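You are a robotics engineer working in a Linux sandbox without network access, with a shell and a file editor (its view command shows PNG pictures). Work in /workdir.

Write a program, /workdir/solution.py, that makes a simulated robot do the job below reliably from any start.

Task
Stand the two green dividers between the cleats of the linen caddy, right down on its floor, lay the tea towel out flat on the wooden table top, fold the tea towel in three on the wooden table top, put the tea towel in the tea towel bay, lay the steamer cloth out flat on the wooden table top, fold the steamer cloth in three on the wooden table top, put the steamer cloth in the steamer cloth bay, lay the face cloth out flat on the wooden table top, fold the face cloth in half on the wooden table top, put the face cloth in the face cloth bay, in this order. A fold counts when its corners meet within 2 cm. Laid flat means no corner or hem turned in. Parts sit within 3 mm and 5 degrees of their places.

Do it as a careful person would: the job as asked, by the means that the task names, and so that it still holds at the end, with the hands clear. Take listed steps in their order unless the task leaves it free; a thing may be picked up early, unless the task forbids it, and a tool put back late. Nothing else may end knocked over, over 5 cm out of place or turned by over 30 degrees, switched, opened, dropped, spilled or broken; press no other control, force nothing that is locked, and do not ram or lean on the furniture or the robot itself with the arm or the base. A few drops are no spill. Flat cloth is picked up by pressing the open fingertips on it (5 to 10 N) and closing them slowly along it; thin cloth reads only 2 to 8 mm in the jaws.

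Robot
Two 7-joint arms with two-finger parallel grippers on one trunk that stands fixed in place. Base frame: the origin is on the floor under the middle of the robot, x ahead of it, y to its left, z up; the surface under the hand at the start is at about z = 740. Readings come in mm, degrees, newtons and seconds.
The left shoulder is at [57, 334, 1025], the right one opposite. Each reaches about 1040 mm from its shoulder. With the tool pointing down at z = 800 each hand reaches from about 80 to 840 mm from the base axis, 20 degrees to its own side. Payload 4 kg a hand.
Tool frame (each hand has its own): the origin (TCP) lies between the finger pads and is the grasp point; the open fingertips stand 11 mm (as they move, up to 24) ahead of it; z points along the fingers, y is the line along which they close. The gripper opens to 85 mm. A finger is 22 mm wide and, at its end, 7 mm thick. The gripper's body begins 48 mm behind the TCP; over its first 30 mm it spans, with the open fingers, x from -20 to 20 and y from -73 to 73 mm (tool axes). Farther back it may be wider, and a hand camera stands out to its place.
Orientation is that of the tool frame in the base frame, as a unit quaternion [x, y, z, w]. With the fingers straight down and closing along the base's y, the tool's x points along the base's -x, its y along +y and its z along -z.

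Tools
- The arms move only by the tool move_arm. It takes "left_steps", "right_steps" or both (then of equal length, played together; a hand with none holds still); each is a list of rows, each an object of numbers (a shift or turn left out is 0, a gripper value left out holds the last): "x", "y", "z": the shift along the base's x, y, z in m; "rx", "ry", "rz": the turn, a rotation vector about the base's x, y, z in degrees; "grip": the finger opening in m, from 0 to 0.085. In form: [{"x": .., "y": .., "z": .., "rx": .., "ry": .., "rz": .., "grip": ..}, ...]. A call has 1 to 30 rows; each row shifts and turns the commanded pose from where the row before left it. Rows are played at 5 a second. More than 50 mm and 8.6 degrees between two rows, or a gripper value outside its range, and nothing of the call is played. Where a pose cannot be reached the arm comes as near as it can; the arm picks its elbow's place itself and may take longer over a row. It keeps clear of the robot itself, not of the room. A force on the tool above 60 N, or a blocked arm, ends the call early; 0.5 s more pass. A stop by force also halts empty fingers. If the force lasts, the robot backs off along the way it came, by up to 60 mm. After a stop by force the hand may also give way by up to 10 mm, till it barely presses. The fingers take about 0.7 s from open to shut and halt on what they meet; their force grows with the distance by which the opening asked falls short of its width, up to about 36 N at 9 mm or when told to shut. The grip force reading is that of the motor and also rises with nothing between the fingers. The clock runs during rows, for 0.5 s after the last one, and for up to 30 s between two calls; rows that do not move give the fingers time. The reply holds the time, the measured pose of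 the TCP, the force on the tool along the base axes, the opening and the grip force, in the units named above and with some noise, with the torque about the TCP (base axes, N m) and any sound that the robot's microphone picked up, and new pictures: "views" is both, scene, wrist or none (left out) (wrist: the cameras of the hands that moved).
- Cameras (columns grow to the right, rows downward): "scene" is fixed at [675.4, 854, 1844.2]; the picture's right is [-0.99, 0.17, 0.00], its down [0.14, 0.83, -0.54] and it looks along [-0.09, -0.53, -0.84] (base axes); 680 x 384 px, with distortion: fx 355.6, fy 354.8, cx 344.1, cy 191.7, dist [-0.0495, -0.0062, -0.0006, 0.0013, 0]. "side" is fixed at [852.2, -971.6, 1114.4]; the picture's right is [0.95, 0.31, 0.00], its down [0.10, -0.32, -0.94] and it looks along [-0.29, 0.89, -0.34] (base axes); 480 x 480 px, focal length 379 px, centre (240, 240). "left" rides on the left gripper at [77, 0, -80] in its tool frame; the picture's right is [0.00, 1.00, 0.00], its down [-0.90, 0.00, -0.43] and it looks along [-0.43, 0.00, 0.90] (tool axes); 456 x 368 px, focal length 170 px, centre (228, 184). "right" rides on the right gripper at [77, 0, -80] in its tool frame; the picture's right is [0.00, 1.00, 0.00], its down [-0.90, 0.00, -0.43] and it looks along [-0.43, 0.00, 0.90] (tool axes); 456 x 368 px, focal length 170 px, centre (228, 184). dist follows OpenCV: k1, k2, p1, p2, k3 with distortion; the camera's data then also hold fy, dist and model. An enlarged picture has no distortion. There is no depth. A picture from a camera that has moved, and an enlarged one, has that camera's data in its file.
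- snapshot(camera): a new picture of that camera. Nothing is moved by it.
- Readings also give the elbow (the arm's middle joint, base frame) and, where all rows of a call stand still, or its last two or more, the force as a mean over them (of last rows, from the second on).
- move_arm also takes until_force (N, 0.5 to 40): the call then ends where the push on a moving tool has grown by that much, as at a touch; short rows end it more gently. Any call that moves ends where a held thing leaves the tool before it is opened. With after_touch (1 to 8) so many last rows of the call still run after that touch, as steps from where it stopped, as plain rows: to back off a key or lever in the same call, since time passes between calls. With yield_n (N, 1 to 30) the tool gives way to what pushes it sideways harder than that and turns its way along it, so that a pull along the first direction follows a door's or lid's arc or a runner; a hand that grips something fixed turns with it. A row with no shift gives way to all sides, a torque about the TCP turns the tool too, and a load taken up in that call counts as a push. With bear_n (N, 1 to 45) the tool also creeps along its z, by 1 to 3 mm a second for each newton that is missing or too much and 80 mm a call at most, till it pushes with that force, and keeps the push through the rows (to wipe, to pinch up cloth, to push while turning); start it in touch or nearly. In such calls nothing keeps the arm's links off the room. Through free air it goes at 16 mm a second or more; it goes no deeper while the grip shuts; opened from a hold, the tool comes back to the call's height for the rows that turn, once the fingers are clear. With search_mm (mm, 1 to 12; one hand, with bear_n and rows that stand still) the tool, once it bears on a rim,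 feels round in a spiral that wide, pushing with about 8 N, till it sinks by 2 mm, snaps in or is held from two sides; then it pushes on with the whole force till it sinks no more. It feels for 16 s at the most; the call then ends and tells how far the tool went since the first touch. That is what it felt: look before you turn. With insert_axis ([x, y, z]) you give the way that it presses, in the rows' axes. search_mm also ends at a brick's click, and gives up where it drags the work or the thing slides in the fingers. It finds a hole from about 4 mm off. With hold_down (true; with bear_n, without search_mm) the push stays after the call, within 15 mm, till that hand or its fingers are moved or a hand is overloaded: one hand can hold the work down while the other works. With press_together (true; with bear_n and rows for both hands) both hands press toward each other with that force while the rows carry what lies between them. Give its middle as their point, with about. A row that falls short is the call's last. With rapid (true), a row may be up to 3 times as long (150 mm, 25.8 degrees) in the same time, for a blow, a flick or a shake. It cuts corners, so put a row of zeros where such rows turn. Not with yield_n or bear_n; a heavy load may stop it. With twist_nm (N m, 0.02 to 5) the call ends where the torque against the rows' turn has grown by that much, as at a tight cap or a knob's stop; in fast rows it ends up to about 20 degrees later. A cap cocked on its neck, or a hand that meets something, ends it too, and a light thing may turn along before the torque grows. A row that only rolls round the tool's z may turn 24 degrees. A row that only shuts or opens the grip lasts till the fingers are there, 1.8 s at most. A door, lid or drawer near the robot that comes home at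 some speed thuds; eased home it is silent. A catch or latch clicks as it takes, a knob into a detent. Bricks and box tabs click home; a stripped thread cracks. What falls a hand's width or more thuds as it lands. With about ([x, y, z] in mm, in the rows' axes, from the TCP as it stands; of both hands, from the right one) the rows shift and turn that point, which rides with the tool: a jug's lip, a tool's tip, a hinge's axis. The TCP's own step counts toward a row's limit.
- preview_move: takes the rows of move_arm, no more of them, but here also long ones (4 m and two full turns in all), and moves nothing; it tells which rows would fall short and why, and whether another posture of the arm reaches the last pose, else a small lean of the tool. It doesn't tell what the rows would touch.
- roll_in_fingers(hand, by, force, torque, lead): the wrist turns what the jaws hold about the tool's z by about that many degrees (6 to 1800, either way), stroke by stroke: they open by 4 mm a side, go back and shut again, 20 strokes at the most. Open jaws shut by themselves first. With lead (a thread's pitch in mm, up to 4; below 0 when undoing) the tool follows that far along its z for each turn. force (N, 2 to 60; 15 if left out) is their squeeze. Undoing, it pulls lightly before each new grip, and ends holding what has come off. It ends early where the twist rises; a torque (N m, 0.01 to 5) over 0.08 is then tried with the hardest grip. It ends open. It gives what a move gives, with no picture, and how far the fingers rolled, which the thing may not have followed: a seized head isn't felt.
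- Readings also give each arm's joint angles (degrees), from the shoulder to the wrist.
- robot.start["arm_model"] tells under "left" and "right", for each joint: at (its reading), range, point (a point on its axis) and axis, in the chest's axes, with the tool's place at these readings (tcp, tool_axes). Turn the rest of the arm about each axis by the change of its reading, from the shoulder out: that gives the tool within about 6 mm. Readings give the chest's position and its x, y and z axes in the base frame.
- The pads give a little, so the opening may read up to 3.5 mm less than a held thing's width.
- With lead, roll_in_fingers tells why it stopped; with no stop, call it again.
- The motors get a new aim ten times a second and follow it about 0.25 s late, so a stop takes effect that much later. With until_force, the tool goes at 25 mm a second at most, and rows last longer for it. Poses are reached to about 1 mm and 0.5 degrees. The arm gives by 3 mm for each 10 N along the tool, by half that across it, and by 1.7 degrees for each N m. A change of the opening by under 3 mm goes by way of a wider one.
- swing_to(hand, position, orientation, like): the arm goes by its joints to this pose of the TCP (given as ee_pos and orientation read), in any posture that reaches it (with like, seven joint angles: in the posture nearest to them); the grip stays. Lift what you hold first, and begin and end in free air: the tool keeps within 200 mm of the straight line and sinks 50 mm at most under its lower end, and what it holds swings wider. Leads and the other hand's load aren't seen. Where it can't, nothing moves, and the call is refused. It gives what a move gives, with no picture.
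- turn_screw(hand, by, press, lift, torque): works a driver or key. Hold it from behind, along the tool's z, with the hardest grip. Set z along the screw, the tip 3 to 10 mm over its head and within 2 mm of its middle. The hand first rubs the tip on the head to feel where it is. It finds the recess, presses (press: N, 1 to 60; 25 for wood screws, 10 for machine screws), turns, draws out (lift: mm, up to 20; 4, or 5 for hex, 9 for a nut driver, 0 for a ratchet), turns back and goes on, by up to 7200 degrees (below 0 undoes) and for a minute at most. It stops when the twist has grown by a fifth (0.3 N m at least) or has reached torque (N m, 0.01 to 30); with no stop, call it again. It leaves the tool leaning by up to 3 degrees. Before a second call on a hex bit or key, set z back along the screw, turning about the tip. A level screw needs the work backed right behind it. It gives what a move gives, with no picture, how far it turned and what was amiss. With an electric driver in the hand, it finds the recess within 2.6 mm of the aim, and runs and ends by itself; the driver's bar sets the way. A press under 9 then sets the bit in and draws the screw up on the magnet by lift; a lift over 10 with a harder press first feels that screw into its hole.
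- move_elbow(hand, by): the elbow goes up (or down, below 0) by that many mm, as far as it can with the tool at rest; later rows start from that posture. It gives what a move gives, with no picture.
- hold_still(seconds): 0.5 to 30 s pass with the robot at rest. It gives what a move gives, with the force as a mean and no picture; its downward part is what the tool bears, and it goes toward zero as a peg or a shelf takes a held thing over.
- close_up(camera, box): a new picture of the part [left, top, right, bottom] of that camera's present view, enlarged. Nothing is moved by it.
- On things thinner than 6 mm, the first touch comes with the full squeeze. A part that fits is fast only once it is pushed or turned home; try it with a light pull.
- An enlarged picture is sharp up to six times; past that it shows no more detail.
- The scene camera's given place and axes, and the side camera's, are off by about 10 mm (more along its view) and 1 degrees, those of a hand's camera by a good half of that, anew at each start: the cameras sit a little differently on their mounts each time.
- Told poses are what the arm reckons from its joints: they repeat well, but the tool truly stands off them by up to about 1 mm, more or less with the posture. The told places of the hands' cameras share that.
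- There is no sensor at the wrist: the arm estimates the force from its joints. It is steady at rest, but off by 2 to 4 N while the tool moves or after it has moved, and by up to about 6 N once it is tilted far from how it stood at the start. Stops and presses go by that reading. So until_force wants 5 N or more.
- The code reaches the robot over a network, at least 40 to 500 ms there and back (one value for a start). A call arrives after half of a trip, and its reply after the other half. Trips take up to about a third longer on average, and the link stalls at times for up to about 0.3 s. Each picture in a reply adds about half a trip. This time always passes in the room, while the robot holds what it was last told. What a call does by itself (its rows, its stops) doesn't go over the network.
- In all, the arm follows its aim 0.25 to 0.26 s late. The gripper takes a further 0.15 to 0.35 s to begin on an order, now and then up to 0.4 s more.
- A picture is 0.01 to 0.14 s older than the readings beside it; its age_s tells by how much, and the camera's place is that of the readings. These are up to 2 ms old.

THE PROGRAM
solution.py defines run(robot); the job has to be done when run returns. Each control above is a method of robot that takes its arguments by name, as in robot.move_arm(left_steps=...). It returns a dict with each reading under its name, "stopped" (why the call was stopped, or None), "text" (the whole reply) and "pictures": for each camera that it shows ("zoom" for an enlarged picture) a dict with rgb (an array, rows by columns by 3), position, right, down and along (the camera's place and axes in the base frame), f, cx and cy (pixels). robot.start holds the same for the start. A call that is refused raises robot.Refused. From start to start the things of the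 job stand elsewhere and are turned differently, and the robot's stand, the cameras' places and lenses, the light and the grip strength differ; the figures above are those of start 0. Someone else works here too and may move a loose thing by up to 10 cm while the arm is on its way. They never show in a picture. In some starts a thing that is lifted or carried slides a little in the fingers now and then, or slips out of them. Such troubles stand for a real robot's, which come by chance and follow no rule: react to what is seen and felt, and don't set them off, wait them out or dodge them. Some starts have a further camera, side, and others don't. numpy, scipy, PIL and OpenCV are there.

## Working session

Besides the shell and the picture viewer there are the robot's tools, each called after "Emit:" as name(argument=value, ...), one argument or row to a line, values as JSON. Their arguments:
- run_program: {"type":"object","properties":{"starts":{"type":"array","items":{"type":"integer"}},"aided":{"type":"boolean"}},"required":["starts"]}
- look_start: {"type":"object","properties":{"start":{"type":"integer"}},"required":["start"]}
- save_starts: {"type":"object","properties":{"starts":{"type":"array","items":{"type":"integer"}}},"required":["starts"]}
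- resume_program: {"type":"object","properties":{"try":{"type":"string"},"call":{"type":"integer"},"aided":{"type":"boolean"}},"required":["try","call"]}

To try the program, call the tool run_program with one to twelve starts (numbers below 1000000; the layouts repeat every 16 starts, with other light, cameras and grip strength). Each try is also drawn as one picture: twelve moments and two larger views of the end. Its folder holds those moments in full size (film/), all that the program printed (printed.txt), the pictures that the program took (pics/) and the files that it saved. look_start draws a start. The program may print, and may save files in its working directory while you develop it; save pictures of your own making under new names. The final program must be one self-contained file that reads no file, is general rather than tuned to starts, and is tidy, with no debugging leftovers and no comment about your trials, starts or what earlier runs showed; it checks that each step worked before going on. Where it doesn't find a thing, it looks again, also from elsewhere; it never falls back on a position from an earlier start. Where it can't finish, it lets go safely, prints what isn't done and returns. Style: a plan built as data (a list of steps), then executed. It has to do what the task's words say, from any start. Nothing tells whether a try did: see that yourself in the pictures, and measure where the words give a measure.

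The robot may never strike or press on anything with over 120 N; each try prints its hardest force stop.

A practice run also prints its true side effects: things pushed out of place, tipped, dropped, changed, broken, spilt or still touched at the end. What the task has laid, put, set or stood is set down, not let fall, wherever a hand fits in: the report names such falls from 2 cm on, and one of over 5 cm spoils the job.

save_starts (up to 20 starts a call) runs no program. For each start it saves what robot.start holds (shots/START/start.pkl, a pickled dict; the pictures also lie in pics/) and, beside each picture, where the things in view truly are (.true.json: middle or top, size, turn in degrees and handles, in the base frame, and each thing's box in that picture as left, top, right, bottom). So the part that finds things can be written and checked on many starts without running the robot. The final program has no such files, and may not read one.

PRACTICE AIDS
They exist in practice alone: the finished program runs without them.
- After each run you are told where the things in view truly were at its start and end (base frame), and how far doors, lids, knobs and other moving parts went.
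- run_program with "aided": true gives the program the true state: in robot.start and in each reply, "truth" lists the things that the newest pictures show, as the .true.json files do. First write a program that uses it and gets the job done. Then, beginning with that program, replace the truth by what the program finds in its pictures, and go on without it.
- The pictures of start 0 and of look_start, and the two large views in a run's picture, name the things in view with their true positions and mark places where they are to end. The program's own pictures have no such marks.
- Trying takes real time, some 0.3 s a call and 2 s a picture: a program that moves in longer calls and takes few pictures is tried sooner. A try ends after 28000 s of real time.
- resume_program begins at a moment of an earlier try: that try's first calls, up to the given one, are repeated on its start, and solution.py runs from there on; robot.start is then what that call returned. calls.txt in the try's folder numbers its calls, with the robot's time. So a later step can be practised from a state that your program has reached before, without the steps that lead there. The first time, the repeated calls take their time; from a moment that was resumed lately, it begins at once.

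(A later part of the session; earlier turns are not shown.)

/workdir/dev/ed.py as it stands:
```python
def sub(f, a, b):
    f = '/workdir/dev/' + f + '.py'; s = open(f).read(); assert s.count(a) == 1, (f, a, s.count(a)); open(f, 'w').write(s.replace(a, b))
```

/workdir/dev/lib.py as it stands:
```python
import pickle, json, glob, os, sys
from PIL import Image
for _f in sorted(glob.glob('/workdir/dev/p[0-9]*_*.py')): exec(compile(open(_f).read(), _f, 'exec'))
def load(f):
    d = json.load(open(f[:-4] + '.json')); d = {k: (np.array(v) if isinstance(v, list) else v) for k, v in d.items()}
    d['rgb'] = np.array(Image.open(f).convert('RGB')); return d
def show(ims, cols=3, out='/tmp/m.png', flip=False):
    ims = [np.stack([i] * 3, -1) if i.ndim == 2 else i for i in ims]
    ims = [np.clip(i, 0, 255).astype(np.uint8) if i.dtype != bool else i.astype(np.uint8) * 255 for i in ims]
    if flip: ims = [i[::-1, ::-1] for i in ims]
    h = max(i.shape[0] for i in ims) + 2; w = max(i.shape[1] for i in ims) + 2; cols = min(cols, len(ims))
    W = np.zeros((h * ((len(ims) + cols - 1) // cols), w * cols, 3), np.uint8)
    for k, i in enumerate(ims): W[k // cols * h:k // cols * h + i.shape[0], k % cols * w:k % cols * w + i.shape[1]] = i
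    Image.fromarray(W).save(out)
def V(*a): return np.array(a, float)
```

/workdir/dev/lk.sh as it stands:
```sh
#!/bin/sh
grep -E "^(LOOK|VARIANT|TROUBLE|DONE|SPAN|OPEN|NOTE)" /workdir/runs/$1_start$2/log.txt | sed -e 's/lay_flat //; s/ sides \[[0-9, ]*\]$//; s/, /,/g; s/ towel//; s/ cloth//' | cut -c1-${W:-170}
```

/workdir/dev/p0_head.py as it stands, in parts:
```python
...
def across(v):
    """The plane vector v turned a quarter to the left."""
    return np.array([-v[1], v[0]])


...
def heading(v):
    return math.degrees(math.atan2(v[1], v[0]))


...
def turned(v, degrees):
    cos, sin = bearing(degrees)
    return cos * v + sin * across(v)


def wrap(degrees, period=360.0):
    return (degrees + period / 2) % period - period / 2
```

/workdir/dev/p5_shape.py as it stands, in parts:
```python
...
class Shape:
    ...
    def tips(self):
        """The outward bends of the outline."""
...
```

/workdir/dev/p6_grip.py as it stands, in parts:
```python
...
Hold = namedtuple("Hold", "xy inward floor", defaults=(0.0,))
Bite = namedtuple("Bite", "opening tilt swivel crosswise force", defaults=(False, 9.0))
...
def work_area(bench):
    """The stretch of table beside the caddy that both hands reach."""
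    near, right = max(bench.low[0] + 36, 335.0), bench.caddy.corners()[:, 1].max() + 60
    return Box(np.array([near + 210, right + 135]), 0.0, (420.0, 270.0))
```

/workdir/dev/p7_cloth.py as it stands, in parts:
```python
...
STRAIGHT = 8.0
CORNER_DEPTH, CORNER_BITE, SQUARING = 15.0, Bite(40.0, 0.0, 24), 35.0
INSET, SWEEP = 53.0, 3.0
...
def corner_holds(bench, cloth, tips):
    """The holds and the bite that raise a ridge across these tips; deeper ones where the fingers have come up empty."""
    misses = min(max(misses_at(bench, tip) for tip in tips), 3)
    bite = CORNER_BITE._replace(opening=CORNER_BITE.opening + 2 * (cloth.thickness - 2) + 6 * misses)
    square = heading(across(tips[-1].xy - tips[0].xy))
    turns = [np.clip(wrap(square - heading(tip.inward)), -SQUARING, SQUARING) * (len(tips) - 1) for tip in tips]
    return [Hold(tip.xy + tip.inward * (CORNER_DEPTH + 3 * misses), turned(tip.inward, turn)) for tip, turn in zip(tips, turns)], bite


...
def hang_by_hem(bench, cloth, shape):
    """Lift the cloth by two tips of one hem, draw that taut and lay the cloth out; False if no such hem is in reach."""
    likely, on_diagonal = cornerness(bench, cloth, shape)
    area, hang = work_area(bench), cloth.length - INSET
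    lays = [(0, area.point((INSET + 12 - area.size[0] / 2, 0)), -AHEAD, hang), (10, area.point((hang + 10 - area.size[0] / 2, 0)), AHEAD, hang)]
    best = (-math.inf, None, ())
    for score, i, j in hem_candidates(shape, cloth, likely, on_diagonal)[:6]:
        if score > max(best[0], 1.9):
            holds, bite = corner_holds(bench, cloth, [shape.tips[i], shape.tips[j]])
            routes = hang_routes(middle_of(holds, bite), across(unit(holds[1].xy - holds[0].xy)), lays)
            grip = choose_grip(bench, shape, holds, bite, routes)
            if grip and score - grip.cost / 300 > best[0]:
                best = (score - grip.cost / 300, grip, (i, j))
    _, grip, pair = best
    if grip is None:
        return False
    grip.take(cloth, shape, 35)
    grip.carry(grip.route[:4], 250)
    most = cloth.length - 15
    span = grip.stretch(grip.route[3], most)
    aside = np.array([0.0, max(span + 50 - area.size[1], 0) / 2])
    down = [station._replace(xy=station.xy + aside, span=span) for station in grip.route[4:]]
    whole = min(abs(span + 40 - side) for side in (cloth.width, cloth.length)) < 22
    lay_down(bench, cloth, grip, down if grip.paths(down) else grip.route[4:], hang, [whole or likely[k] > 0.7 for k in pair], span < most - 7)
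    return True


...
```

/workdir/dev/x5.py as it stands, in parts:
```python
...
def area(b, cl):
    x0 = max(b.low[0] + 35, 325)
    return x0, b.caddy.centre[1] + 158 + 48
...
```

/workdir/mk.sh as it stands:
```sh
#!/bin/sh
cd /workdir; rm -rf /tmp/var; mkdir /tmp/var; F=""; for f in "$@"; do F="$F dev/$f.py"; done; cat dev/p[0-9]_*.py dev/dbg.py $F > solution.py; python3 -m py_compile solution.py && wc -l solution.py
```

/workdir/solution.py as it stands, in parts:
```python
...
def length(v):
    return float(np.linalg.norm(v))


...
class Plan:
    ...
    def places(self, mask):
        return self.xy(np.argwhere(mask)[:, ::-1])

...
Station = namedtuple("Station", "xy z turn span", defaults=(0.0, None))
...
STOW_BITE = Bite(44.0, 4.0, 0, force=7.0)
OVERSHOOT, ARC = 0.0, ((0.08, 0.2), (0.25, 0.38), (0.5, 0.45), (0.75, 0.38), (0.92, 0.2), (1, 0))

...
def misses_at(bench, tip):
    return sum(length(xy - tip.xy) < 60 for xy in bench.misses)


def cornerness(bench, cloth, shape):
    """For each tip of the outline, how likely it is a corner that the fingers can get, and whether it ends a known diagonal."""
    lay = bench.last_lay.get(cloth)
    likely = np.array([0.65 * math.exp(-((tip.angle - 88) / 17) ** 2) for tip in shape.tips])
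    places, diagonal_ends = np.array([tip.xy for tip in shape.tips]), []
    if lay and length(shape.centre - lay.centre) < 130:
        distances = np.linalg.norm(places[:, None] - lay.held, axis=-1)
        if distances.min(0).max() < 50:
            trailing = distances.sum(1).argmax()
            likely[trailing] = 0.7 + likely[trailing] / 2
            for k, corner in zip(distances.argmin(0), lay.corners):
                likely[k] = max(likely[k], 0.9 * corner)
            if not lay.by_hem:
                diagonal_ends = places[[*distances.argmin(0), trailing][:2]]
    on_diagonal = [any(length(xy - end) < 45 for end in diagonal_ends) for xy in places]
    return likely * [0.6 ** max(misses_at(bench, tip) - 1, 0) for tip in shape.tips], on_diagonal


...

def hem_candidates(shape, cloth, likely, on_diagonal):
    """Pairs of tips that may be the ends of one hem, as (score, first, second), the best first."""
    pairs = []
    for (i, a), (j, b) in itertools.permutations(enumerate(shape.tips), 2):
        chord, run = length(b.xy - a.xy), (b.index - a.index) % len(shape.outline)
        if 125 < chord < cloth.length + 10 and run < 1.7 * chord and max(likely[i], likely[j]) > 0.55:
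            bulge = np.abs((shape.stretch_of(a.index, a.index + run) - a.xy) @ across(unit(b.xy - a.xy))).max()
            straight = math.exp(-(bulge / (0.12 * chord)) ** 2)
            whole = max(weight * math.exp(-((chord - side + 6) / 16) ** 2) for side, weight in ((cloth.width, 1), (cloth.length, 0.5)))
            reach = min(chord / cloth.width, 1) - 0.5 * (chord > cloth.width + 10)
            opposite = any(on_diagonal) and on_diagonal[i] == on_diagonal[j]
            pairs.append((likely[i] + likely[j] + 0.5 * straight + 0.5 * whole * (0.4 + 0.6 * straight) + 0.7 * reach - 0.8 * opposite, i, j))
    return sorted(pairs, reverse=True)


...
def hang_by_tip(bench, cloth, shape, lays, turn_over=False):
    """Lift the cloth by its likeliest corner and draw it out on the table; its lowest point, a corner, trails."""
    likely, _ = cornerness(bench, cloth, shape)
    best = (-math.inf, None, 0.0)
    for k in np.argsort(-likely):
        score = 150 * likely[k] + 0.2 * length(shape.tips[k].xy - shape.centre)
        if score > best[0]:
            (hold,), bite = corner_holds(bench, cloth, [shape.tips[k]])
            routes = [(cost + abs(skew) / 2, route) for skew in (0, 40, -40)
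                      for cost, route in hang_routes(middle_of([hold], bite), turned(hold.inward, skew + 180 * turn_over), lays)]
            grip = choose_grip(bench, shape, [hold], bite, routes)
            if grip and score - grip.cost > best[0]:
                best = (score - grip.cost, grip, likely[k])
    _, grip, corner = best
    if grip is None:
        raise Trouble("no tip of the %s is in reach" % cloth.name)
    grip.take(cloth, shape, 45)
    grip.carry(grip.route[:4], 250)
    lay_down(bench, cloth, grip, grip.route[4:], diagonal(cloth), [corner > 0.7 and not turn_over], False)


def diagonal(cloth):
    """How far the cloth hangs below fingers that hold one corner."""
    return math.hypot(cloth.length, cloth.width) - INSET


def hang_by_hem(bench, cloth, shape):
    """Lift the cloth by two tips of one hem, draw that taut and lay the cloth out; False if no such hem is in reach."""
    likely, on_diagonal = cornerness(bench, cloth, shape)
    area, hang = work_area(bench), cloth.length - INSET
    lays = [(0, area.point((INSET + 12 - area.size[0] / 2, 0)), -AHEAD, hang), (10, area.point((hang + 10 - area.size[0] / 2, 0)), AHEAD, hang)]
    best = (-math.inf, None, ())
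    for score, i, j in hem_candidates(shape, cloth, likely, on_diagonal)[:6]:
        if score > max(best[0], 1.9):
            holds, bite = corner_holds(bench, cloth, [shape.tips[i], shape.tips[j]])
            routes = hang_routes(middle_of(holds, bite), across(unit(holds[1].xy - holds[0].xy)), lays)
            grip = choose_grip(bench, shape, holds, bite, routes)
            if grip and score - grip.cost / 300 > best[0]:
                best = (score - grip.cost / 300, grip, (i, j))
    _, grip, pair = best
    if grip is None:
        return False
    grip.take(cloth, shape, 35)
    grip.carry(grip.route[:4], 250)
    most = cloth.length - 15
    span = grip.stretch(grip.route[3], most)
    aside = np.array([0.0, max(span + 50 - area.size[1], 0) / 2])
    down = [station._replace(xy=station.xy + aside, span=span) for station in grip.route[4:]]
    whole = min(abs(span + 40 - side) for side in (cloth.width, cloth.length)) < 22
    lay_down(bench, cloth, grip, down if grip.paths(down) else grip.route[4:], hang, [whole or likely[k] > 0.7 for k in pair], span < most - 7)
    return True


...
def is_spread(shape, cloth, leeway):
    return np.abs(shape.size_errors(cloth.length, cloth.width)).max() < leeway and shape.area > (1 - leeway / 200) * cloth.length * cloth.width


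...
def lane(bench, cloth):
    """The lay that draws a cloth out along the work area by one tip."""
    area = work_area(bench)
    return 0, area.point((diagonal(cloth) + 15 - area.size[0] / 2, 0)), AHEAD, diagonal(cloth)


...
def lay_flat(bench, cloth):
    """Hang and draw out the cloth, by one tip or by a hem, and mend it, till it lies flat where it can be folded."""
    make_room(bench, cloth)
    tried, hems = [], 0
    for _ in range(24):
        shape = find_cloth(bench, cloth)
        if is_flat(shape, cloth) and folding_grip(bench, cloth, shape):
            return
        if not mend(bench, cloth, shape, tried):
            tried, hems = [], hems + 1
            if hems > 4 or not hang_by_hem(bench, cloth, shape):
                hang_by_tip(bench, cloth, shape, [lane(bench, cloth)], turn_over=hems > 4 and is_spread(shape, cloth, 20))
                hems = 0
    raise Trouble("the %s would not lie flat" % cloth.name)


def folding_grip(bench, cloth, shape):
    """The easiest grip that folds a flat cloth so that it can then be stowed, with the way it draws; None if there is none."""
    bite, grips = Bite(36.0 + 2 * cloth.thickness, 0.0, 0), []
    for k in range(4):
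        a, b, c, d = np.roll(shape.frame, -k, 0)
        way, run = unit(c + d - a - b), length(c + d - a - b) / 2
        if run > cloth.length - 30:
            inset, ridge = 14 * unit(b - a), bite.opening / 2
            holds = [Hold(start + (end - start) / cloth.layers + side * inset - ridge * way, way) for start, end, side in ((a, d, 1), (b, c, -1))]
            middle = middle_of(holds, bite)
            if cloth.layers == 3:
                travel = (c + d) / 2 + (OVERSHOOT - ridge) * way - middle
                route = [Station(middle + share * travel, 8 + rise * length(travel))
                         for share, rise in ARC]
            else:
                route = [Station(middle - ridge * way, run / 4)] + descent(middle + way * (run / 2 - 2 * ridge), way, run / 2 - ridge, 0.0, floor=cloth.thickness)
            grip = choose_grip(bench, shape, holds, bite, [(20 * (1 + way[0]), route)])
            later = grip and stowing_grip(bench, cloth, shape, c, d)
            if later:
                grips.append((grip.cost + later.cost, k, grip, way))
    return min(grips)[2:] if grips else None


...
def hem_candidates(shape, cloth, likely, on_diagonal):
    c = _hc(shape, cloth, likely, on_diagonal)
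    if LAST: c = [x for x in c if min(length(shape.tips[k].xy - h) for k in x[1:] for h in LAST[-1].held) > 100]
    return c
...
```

Emit:
resume_program(
  try="018_start18",
  call=143,
  aided=true,
)

```text
start 18: the program ran to its end; ended at 491 s after 124 calls; force stops 0; side effects: none; picture: runs/031_start18/film.png
truly, at the start (base frame, mm): caddy divider middle [420.0, 173.0, 761.0], turned 34.0 degrees; caddy divider middle [408.0, 49.0, 761.0], turned 4.0 degrees; tea towel middle [320.0, 447.0, 756.0], its own corners [[240.0, 563.0, 764.0], [222.0, 504.0, 741.0], [462.0, 391.0, 741.0], [444.0, 418.0, 741.0]], 27% lying open; wooden table top top [551.0, 250.0, 740.0], turned -90.0 degrees; tea towel bay top [334.0, -160.0, 746.0], turned -90.0 degrees; steamer cloth middle [622.0, 489.0, 755.0], its own corners [[607.0, 542.0, 741.0], [587.0, 440.0, 748.0], [626.0, 411.0, 748.0], [686.0, 595.0, 741.0]], 32% lying open; steamer cloth bay top [488.0, -160.0, 746.0], turned -90.0 degrees; face cloth middle [654.0, 217.0, 760.0], its own corners [[580.0, 281.0, 743.0], [602.0, 180.0, 743.0], [777.0, 137.0, 743.0], [698.0, 306.0, 744.0]], 34% lying open; face cloth bay top [638.0, -160.0, 746.0], turned -90.0 degrees; linen caddy middle [484.0, -160.0, 762.0], turned -90.0 degrees
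truly, at the end (base frame, mm): caddy divider middle [546.0, -161.0, 767.0], turned 90.0 degrees; caddy divider middle [416.0, -160.0, 767.0], turned 90.0 degrees; tea towel middle [547.0, 194.0, 742.0], its own corners [[734.0, 322.0, 741.0], [736.0, 69.0, 750.0], [357.0, 64.0, 741.0], [358.0, 319.0, 746.0]], 99% lying open; wooden table top top [551.0, 250.0, 740.0], turned -90.0 degrees; tea towel bay top [327.0, -160.0, 746.0], turned -90.0 degrees; steamer cloth middle [627.0, 488.0, 754.0], its own corners [[607.0, 542.0, 741.0], [588.0, 440.0, 748.0], [661.0, 399.0, 741.0], [686.0, 596.0, 741.0]], 34% lying open; steamer cloth bay top [481.0, -160.0, 746.0], turned -90.0 degrees; face cloth middle [460.0, 742.0, 752.0], its own corners [[595.0, 700.0, 743.0], [421.0, 791.0, 743.0], [308.0, 766.0, 743.0], [451.0, 652.0, 744.0]], 42% lying open; face cloth bay top [631.0, -160.0, 746.0], turned -90.0 degrees; linen caddy middle [477.0, -160.0, 762.0], turned -90.0 degrees; orange t-shirt middle [355.0, -544.0, 777.0], its own corners (two of the hem, then the upper outer ends) [[285.0, -546.0, 747.0], [346.0, -547.0, 746.0], [385.0, -641.0, 746.0], [298.0, -466.0, 751.0]], the middle of its top edge [440.0, -543.0, 748.0], 19% lying open; washing basket middle [453.0, -555.0, 777.0], turned -90.0 degrees; orange t-shirt middle [557.0, -563.0, 778.0], its own corners (two of the hem, then the upper outer ends) [[541.0, -606.0, 746.0], [544.0, -540.0, 746.0], [540.0, -473.0, 746.0], [596.0, -621.0, 746.0]], the middle of its top edge [561.0, -526.0, 793.0], 18% lying open
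```

```bash
cd /workdir && dev/lk.sh 031 18 | grep -v OPEN | cut -c1-62; S=330 H=230 python3 dev/looks.py 4 031/18:1-7
```

```text
LOOK 0  tea area 1.03 sides [387. 255. 384. 254.] fault 13 [[7
NOTE grip [(2.0,34)]
LOOK 1  tea area 1.04 sides [390. 258. 376. 257.] fault 9 [[71
NOTE grip [(2.0,38),(2.0,38)]
SPAN 216 227
LOOK 2  tea area 0.97 sides [310. 269. 386. 256.] fault 13 [[7
NOTE grip [(2.3,37),(2.3,38)]
SPAN 214 223
LOOK 3  tea area 1.02 sides [386. 259. 368. 257.] fault 8 [[71
NOTE grip [(2.3,38),(2.0,38)]
SPAN 217 224
LOOK 4  tea area 0.92 sides [324. 256. 343. 257.] fault 7 [[70
NOTE grip [(2.3,38),(2.3,38)]
SPAN 212 210
LOOK 5  tea area 0.98 sides [354. 256. 369. 259.] fault 7 [[69
NOTE grip [(2.3,38),(2.0,38)]
SPAN 213 225
LOOK 6  tea area 1.00 sides [376. 256. 357. 257.] fault 3 [[70
NOTE grip [(2.3,38),(2.3,38)]
SPAN 216 219
LOOK 7  tea area 1.04 sides [387. 257. 383. 257.] fault 4 [[73
```

View /tmp/m.png

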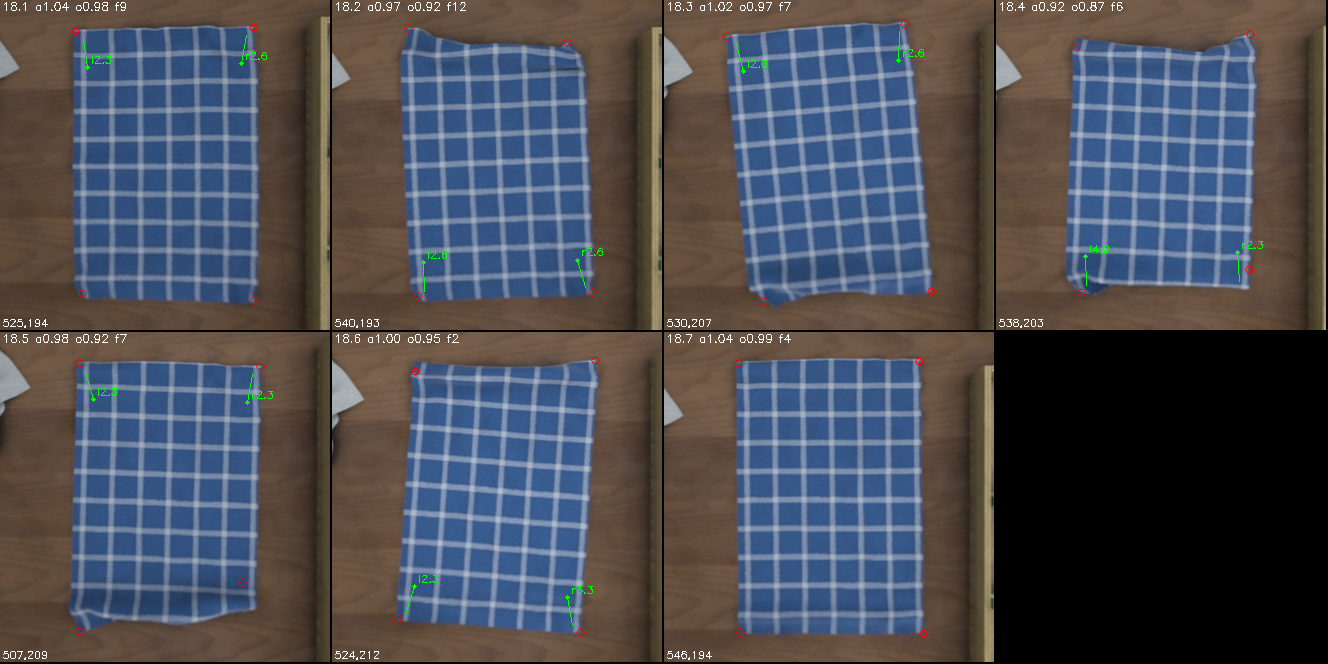

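```bash
cd /workdir && python3 - <<'E'
exec(open('/workdir/dev/ed.py').read())
f = 'p7_cloth'
sub(f, "CORNER_DEPTH, CORNER_BITE, SQUARING = 15.0, Bite(40.0, 0.0, 24), 35.0", "CORNER_DEPTH, CORNER_BITE = 15.0, Bite(38.0, 0.0, 24)")
sub(f, '''    square = heading(across(tips[-1].xy - tips[0].xy))
    turns = [np.clip(wrap(square - heading(tip.inward)), -SQUARING, SQUARING) * (len(tips) - 1) for tip in tips]
    return [Hold(tip.xy + tip.inward * (CORNER_DEPTH + 3 * misses), turned(tip.inward, turn)) for tip, turn in zip(tips, turns)], bite
''', '''    return [Hold(tip.xy + tip.inward * (CORNER_DEPTH + 3 * misses), tip.inward) for tip in tips], bite
''')
sub(f, "work_area(bench), cloth.length - INSET", "work_area(bench), cloth.length - 0.7 * INSET")
sub(f, "most = cloth.length - 15", "most = cloth.length - 1.4 * INSET + 25")
sub(f, "max(span + 50 - area.size[1], 0)", "max(span + 1.6 * INSET - area.size[1], 0)")
sub(f, "abs(span + 40 - side)", "abs(span + 1.4 * INSET - side)")
sub(f, "span < most - 7)", "span < most - 10)")
E
./mk.sh r2 rs x9
```

```text
1625 solution.py
```

Emit:
resume_program(
  try="018_start18",
  call=143,
  aided=true,
)

```text
start 18: the program ran to its end; ended at 480 s after 119 calls; force stops 0; side effects: none; picture: runs/032_start18/film.png
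truly, at the start (base frame, mm): caddy divider middle [420.0, 173.0, 761.0], turned 34.0 degrees; caddy divider middle [408.0, 49.0, 761.0], turned 4.0 degrees; tea towel middle [320.0, 447.0, 756.0], its own corners [[240.0, 563.0, 764.0], [222.0, 504.0, 741.0], [462.0, 391.0, 741.0], [444.0, 418.0, 741.0]], 27% lying open; wooden table top top [551.0, 250.0, 740.0], turned -90.0 degrees; tea towel bay top [334.0, -160.0, 746.0], turned -90.0 degrees; steamer cloth middle [622.0, 489.0, 755.0], its own corners [[607.0, 542.0, 741.0], [587.0, 440.0, 748.0], [626.0, 411.0, 748.0], [686.0, 595.0, 741.0]], 32% lying open; steamer cloth bay top [488.0, -160.0, 746.0], turned -90.0 degrees; face cloth middle [654.0, 217.0, 760.0], its own corners [[580.0, 281.0, 743.0], [602.0, 180.0, 743.0], [777.0, 137.0, 743.0], [698.0, 306.0, 744.0]], 34% lying open; face cloth bay top [638.0, -160.0, 746.0], turned -90.0 degrees; linen caddy middle [484.0, -160.0, 762.0], turned -90.0 degrees
truly, at the end (base frame, mm): caddy divider middle [546.0, -161.0, 767.0], turned 90.0 degrees; caddy divider middle [416.0, -160.0, 767.0], turned 90.0 degrees; tea towel middle [543.0, 187.0, 742.0], its own corners [[735.0, 317.0, 743.0], [738.0, 67.0, 742.0], [358.0, 54.0, 741.0], [353.0, 300.0, 752.0]], 99% lying open; wooden table top top [551.0, 250.0, 740.0], turned -90.0 degrees; tea towel bay top [327.0, -160.0, 746.0], turned -90.0 degrees; steamer cloth middle [627.0, 488.0, 754.0], its own corners [[607.0, 542.0, 741.0], [588.0, 440.0, 748.0], [661.0, 399.0, 741.0], [686.0, 596.0, 741.0]], 34% lying open; steamer cloth bay top [481.0, -160.0, 746.0], turned -90.0 degrees; face cloth middle [460.0, 742.0, 752.0], its own corners [[595.0, 700.0, 743.0], [421.0, 791.0, 743.0], [308.0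, 766.0, 743.0], [451.0, 652.0, 744.0]], 42% lying open; face cloth bay top [631.0, -160.0, 746.0], turned -90.0 degrees; linen caddy middle [477.0, -160.0, 762.0], turned -90.0 degrees; orange t-shirt middle [355.0, -544.0, 777.0], its own corners (two of the hem, then the upper outer ends) [[285.0, -546.0, 747.0], [346.0, -547.0, 746.0], [385.0, -641.0, 746.0], [298.0, -466.0, 751.0]], the middle of its top edge [440.0, -543.0, 748.0], 19% lying open; washing basket middle [453.0, -555.0, 777.0], turned -90.0 degrees; orange t-shirt middle [557.0, -563.0, 778.0], its own corners (two of the hem, then the upper outer ends) [[541.0, -606.0, 746.0], [544.0, -540.0, 746.0], [540.0, -473.0, 746.0], [596.0, -621.0, 746.0]], the middle of its top edge [561.0, -526.0, 793.0], 18% lying open
```

```bash
cd /workdir && dev/lk.sh 032 18 | grep -v OPEN | cut -c1-62; S=330 H=230 python3 dev/looks.py 4 032/18:1-7
```

```text
LOOK 0  tea area 1.03 sides [387. 255. 384. 254.] fault 13 [[7
NOTE grip [(2.0,33)]
LOOK 1  tea area 1.04 sides [387. 258. 382. 254.] fault 12 [[7
TROUBLE the fingers missed the tea
LOOK 2  tea area 1.05 sides [388. 256. 387. 257.] fault 13 [[7
NOTE grip [(2.3,20),(2.0,38)]
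SPAN 167 173
LOOK 3  tea area 1.04 sides [385. 256. 386. 257.] fault 12 [[7
NOTE grip [(2.0,38),(1.7,35)]
SPAN 167 174
LOOK 4  tea area 1.03 sides [384. 256. 384. 255.] fault 5 [[72
NOTE grip [(2.3,38),(2.0,35)]
SPAN 175 177
LOOK 5  tea area 1.04 sides [385. 258. 385. 256.] fault 6 [[73
NOTE grip [(2.3,38),(2.0,38)]
SPAN 172 174
LOOK 6  tea area 1.04 sides [383. 256. 385. 256.] fault 5 [[73
NOTE grip [(2.3,38),(2.3,12)]
SPAN 171 176
LOOK 7  tea area 1.05 sides [387. 256. 385. 257.] fault 5 [[73
```

View /tmp/m.png

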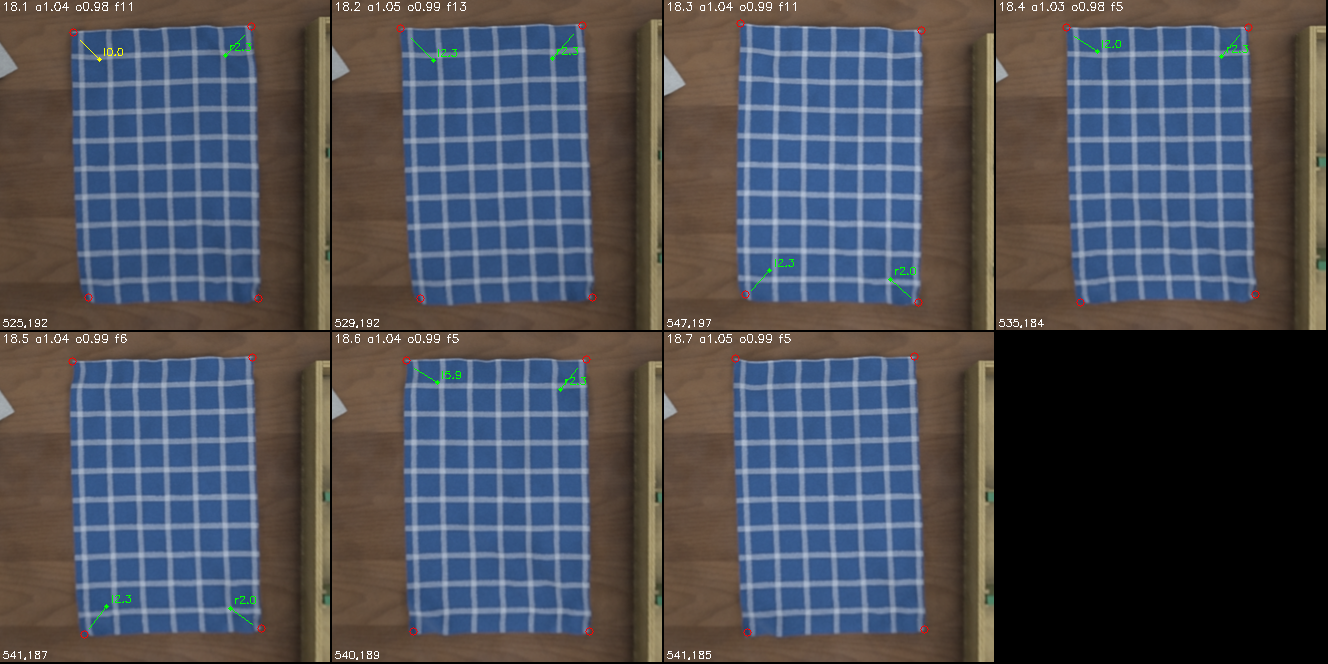

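```bash
cd /workdir && python3 - <<'E'
exec(open('/workdir/dev/ed.py').read())
f = 'p7_cloth'
sub(f, '''def cornerness(bench, cloth, shape):
    """For each tip of the outline, how likely it is a corner that the fingers can get, and whether it ends a known diagonal."""
''', '''def cornerness(bench, cloth, shape):
    """For each tip of the outline, how likely it is a corner that the fingers can get, and what the last lay made of it."""
''')
sub(f, '''    places, diagonal_ends = np.array([tip.xy for tip in shape.tips]), []
''', '''    places, roles = np.array([tip.xy for tip in shape.tips]), [None] * len(likely)
''')
sub(f, '''            if not lay.by_hem:
                diagonal_ends = places[[*distances.argmin(0), trailing][:2]]
    on_diagonal = [any(length(xy - end) < 45 for end in diagonal_ends) for xy in places]
    return likely * [0.6 ** max(misses_at(bench, tip) - 1, 0) for tip in shape.tips], on_diagonal
''', '''            roles = ["held" if distance < 50 else "trailed" if not lay.by_hem and length(xy - places[trailing]) < 45 else None
                     for xy, distance in zip(places, distances.min(1))]
    return likely * [0.6 ** max(misses_at(bench, tip) - 1, 0) for tip in shape.tips], roles
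''')
sub(f, "def hem_candidates(shape, cloth, likely, on_diagonal):", "def hem_candidates(shape, cloth, likely, roles):")
sub(f, '''            opposite = any(on_diagonal) and on_diagonal[i] == on_diagonal[j]
''', '''            futile = bool(roles[i]) == bool(roles[j]) if "trailed" in roles else roles[i] == roles[j] == "held"
''')
sub(f, "- 0.8 * opposite", "- 0.8 * futile")
sub(f, '''    likely, _ = cornerness(bench, cloth, shape)
''', '''    likely, roles = cornerness(bench, cloth, shape)
''')
sub(f, "+ 0.2 * length(shape.tips[k].xy - shape.centre)\n", "+ 0.2 * length(shape.tips[k].xy - shape.centre) - 90 * (roles[k] == \"held\")\n")
sub(f, "    likely, on_diagonal = cornerness(bench, cloth, shape)\n", "    likely, roles = cornerness(bench, cloth, shape)\n")
sub(f, "hem_candidates(shape, cloth, likely, on_diagonal)[:6]", "hem_candidates(shape, cloth, likely, roles)[:6]")
sub(f, '''    tried, hems = [], 0
''', '''    tried, areas = [], []
''')
sub(f, '''            tried, hems = [], hems + 1
            if hems > 4 or not hang_by_hem(bench, cloth, shape):
                hang_by_tip(bench, cloth, shape, [lane(bench, cloth)], turn_over=hems > 4 and is_spread(shape, cloth, 20))
                hems = 0
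''', '''            tried, areas = [], areas + [shape.area]
            stalled = len(areas) > 3 and max(areas[-3:]) < 1.03 * max(areas[:-3])
            if stalled or not hang_by_hem(bench, cloth, shape):
                hang_by_tip(bench, cloth, shape, [lane(bench, cloth)], turn_over=stalled and is_spread(shape, cloth, 20))
                areas = []
''')
sub(f, "OVERSHOOT, ARC = 0.0, ((", "ARC = ((")
sub(f, "travel = (c + d) / 2 + (OVERSHOOT - ridge) * way - middle\n                route = [Station(middle + share * travel, 8 + rise * length(travel))\n                         for share, rise in ARC]",
 "travel = (c + d) / 2 - ridge * way - middle\n                route = [Station(middle + share * travel, 8 + rise * length(travel)) for share, rise in ARC]")
E
cat > dev/v2.py <<'E'
T_END = 1050
_r = K % 3
CLOTHS = CLOTHS[_r:] + CLOTHS[:_r]
PLAN = PLAN[:3] + PLAN[3 + 3 * _r:] + PLAN[3:3 + 3 * _r]
E
./mk.sh r2 v2; python3 /tmp/d2.py 2>&1 | tail -3 | cut -c1-200; python3 -m pyflakes solution.py 2>/dev/null | grep -v redefin | head
```

```text
1591 solution.py
10 tea towel [ 206. -445.] [8, True, '1.7', 'fold way [-1.  0.] 0.1', 'stow 0.1'] gap 15 slack -7
10 steamer cloth [ 206. -445.] [8, True, '1.8', 'fold way [-1.  0.] 0.3', 'stow 0.1'] gap 15 slack -7
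10 face cloth [ 206. -445.] [8, True, '2.1', 'fold way [-1.  0.] 0.4', 'stow 0.1'] gap 18 slack -6
```

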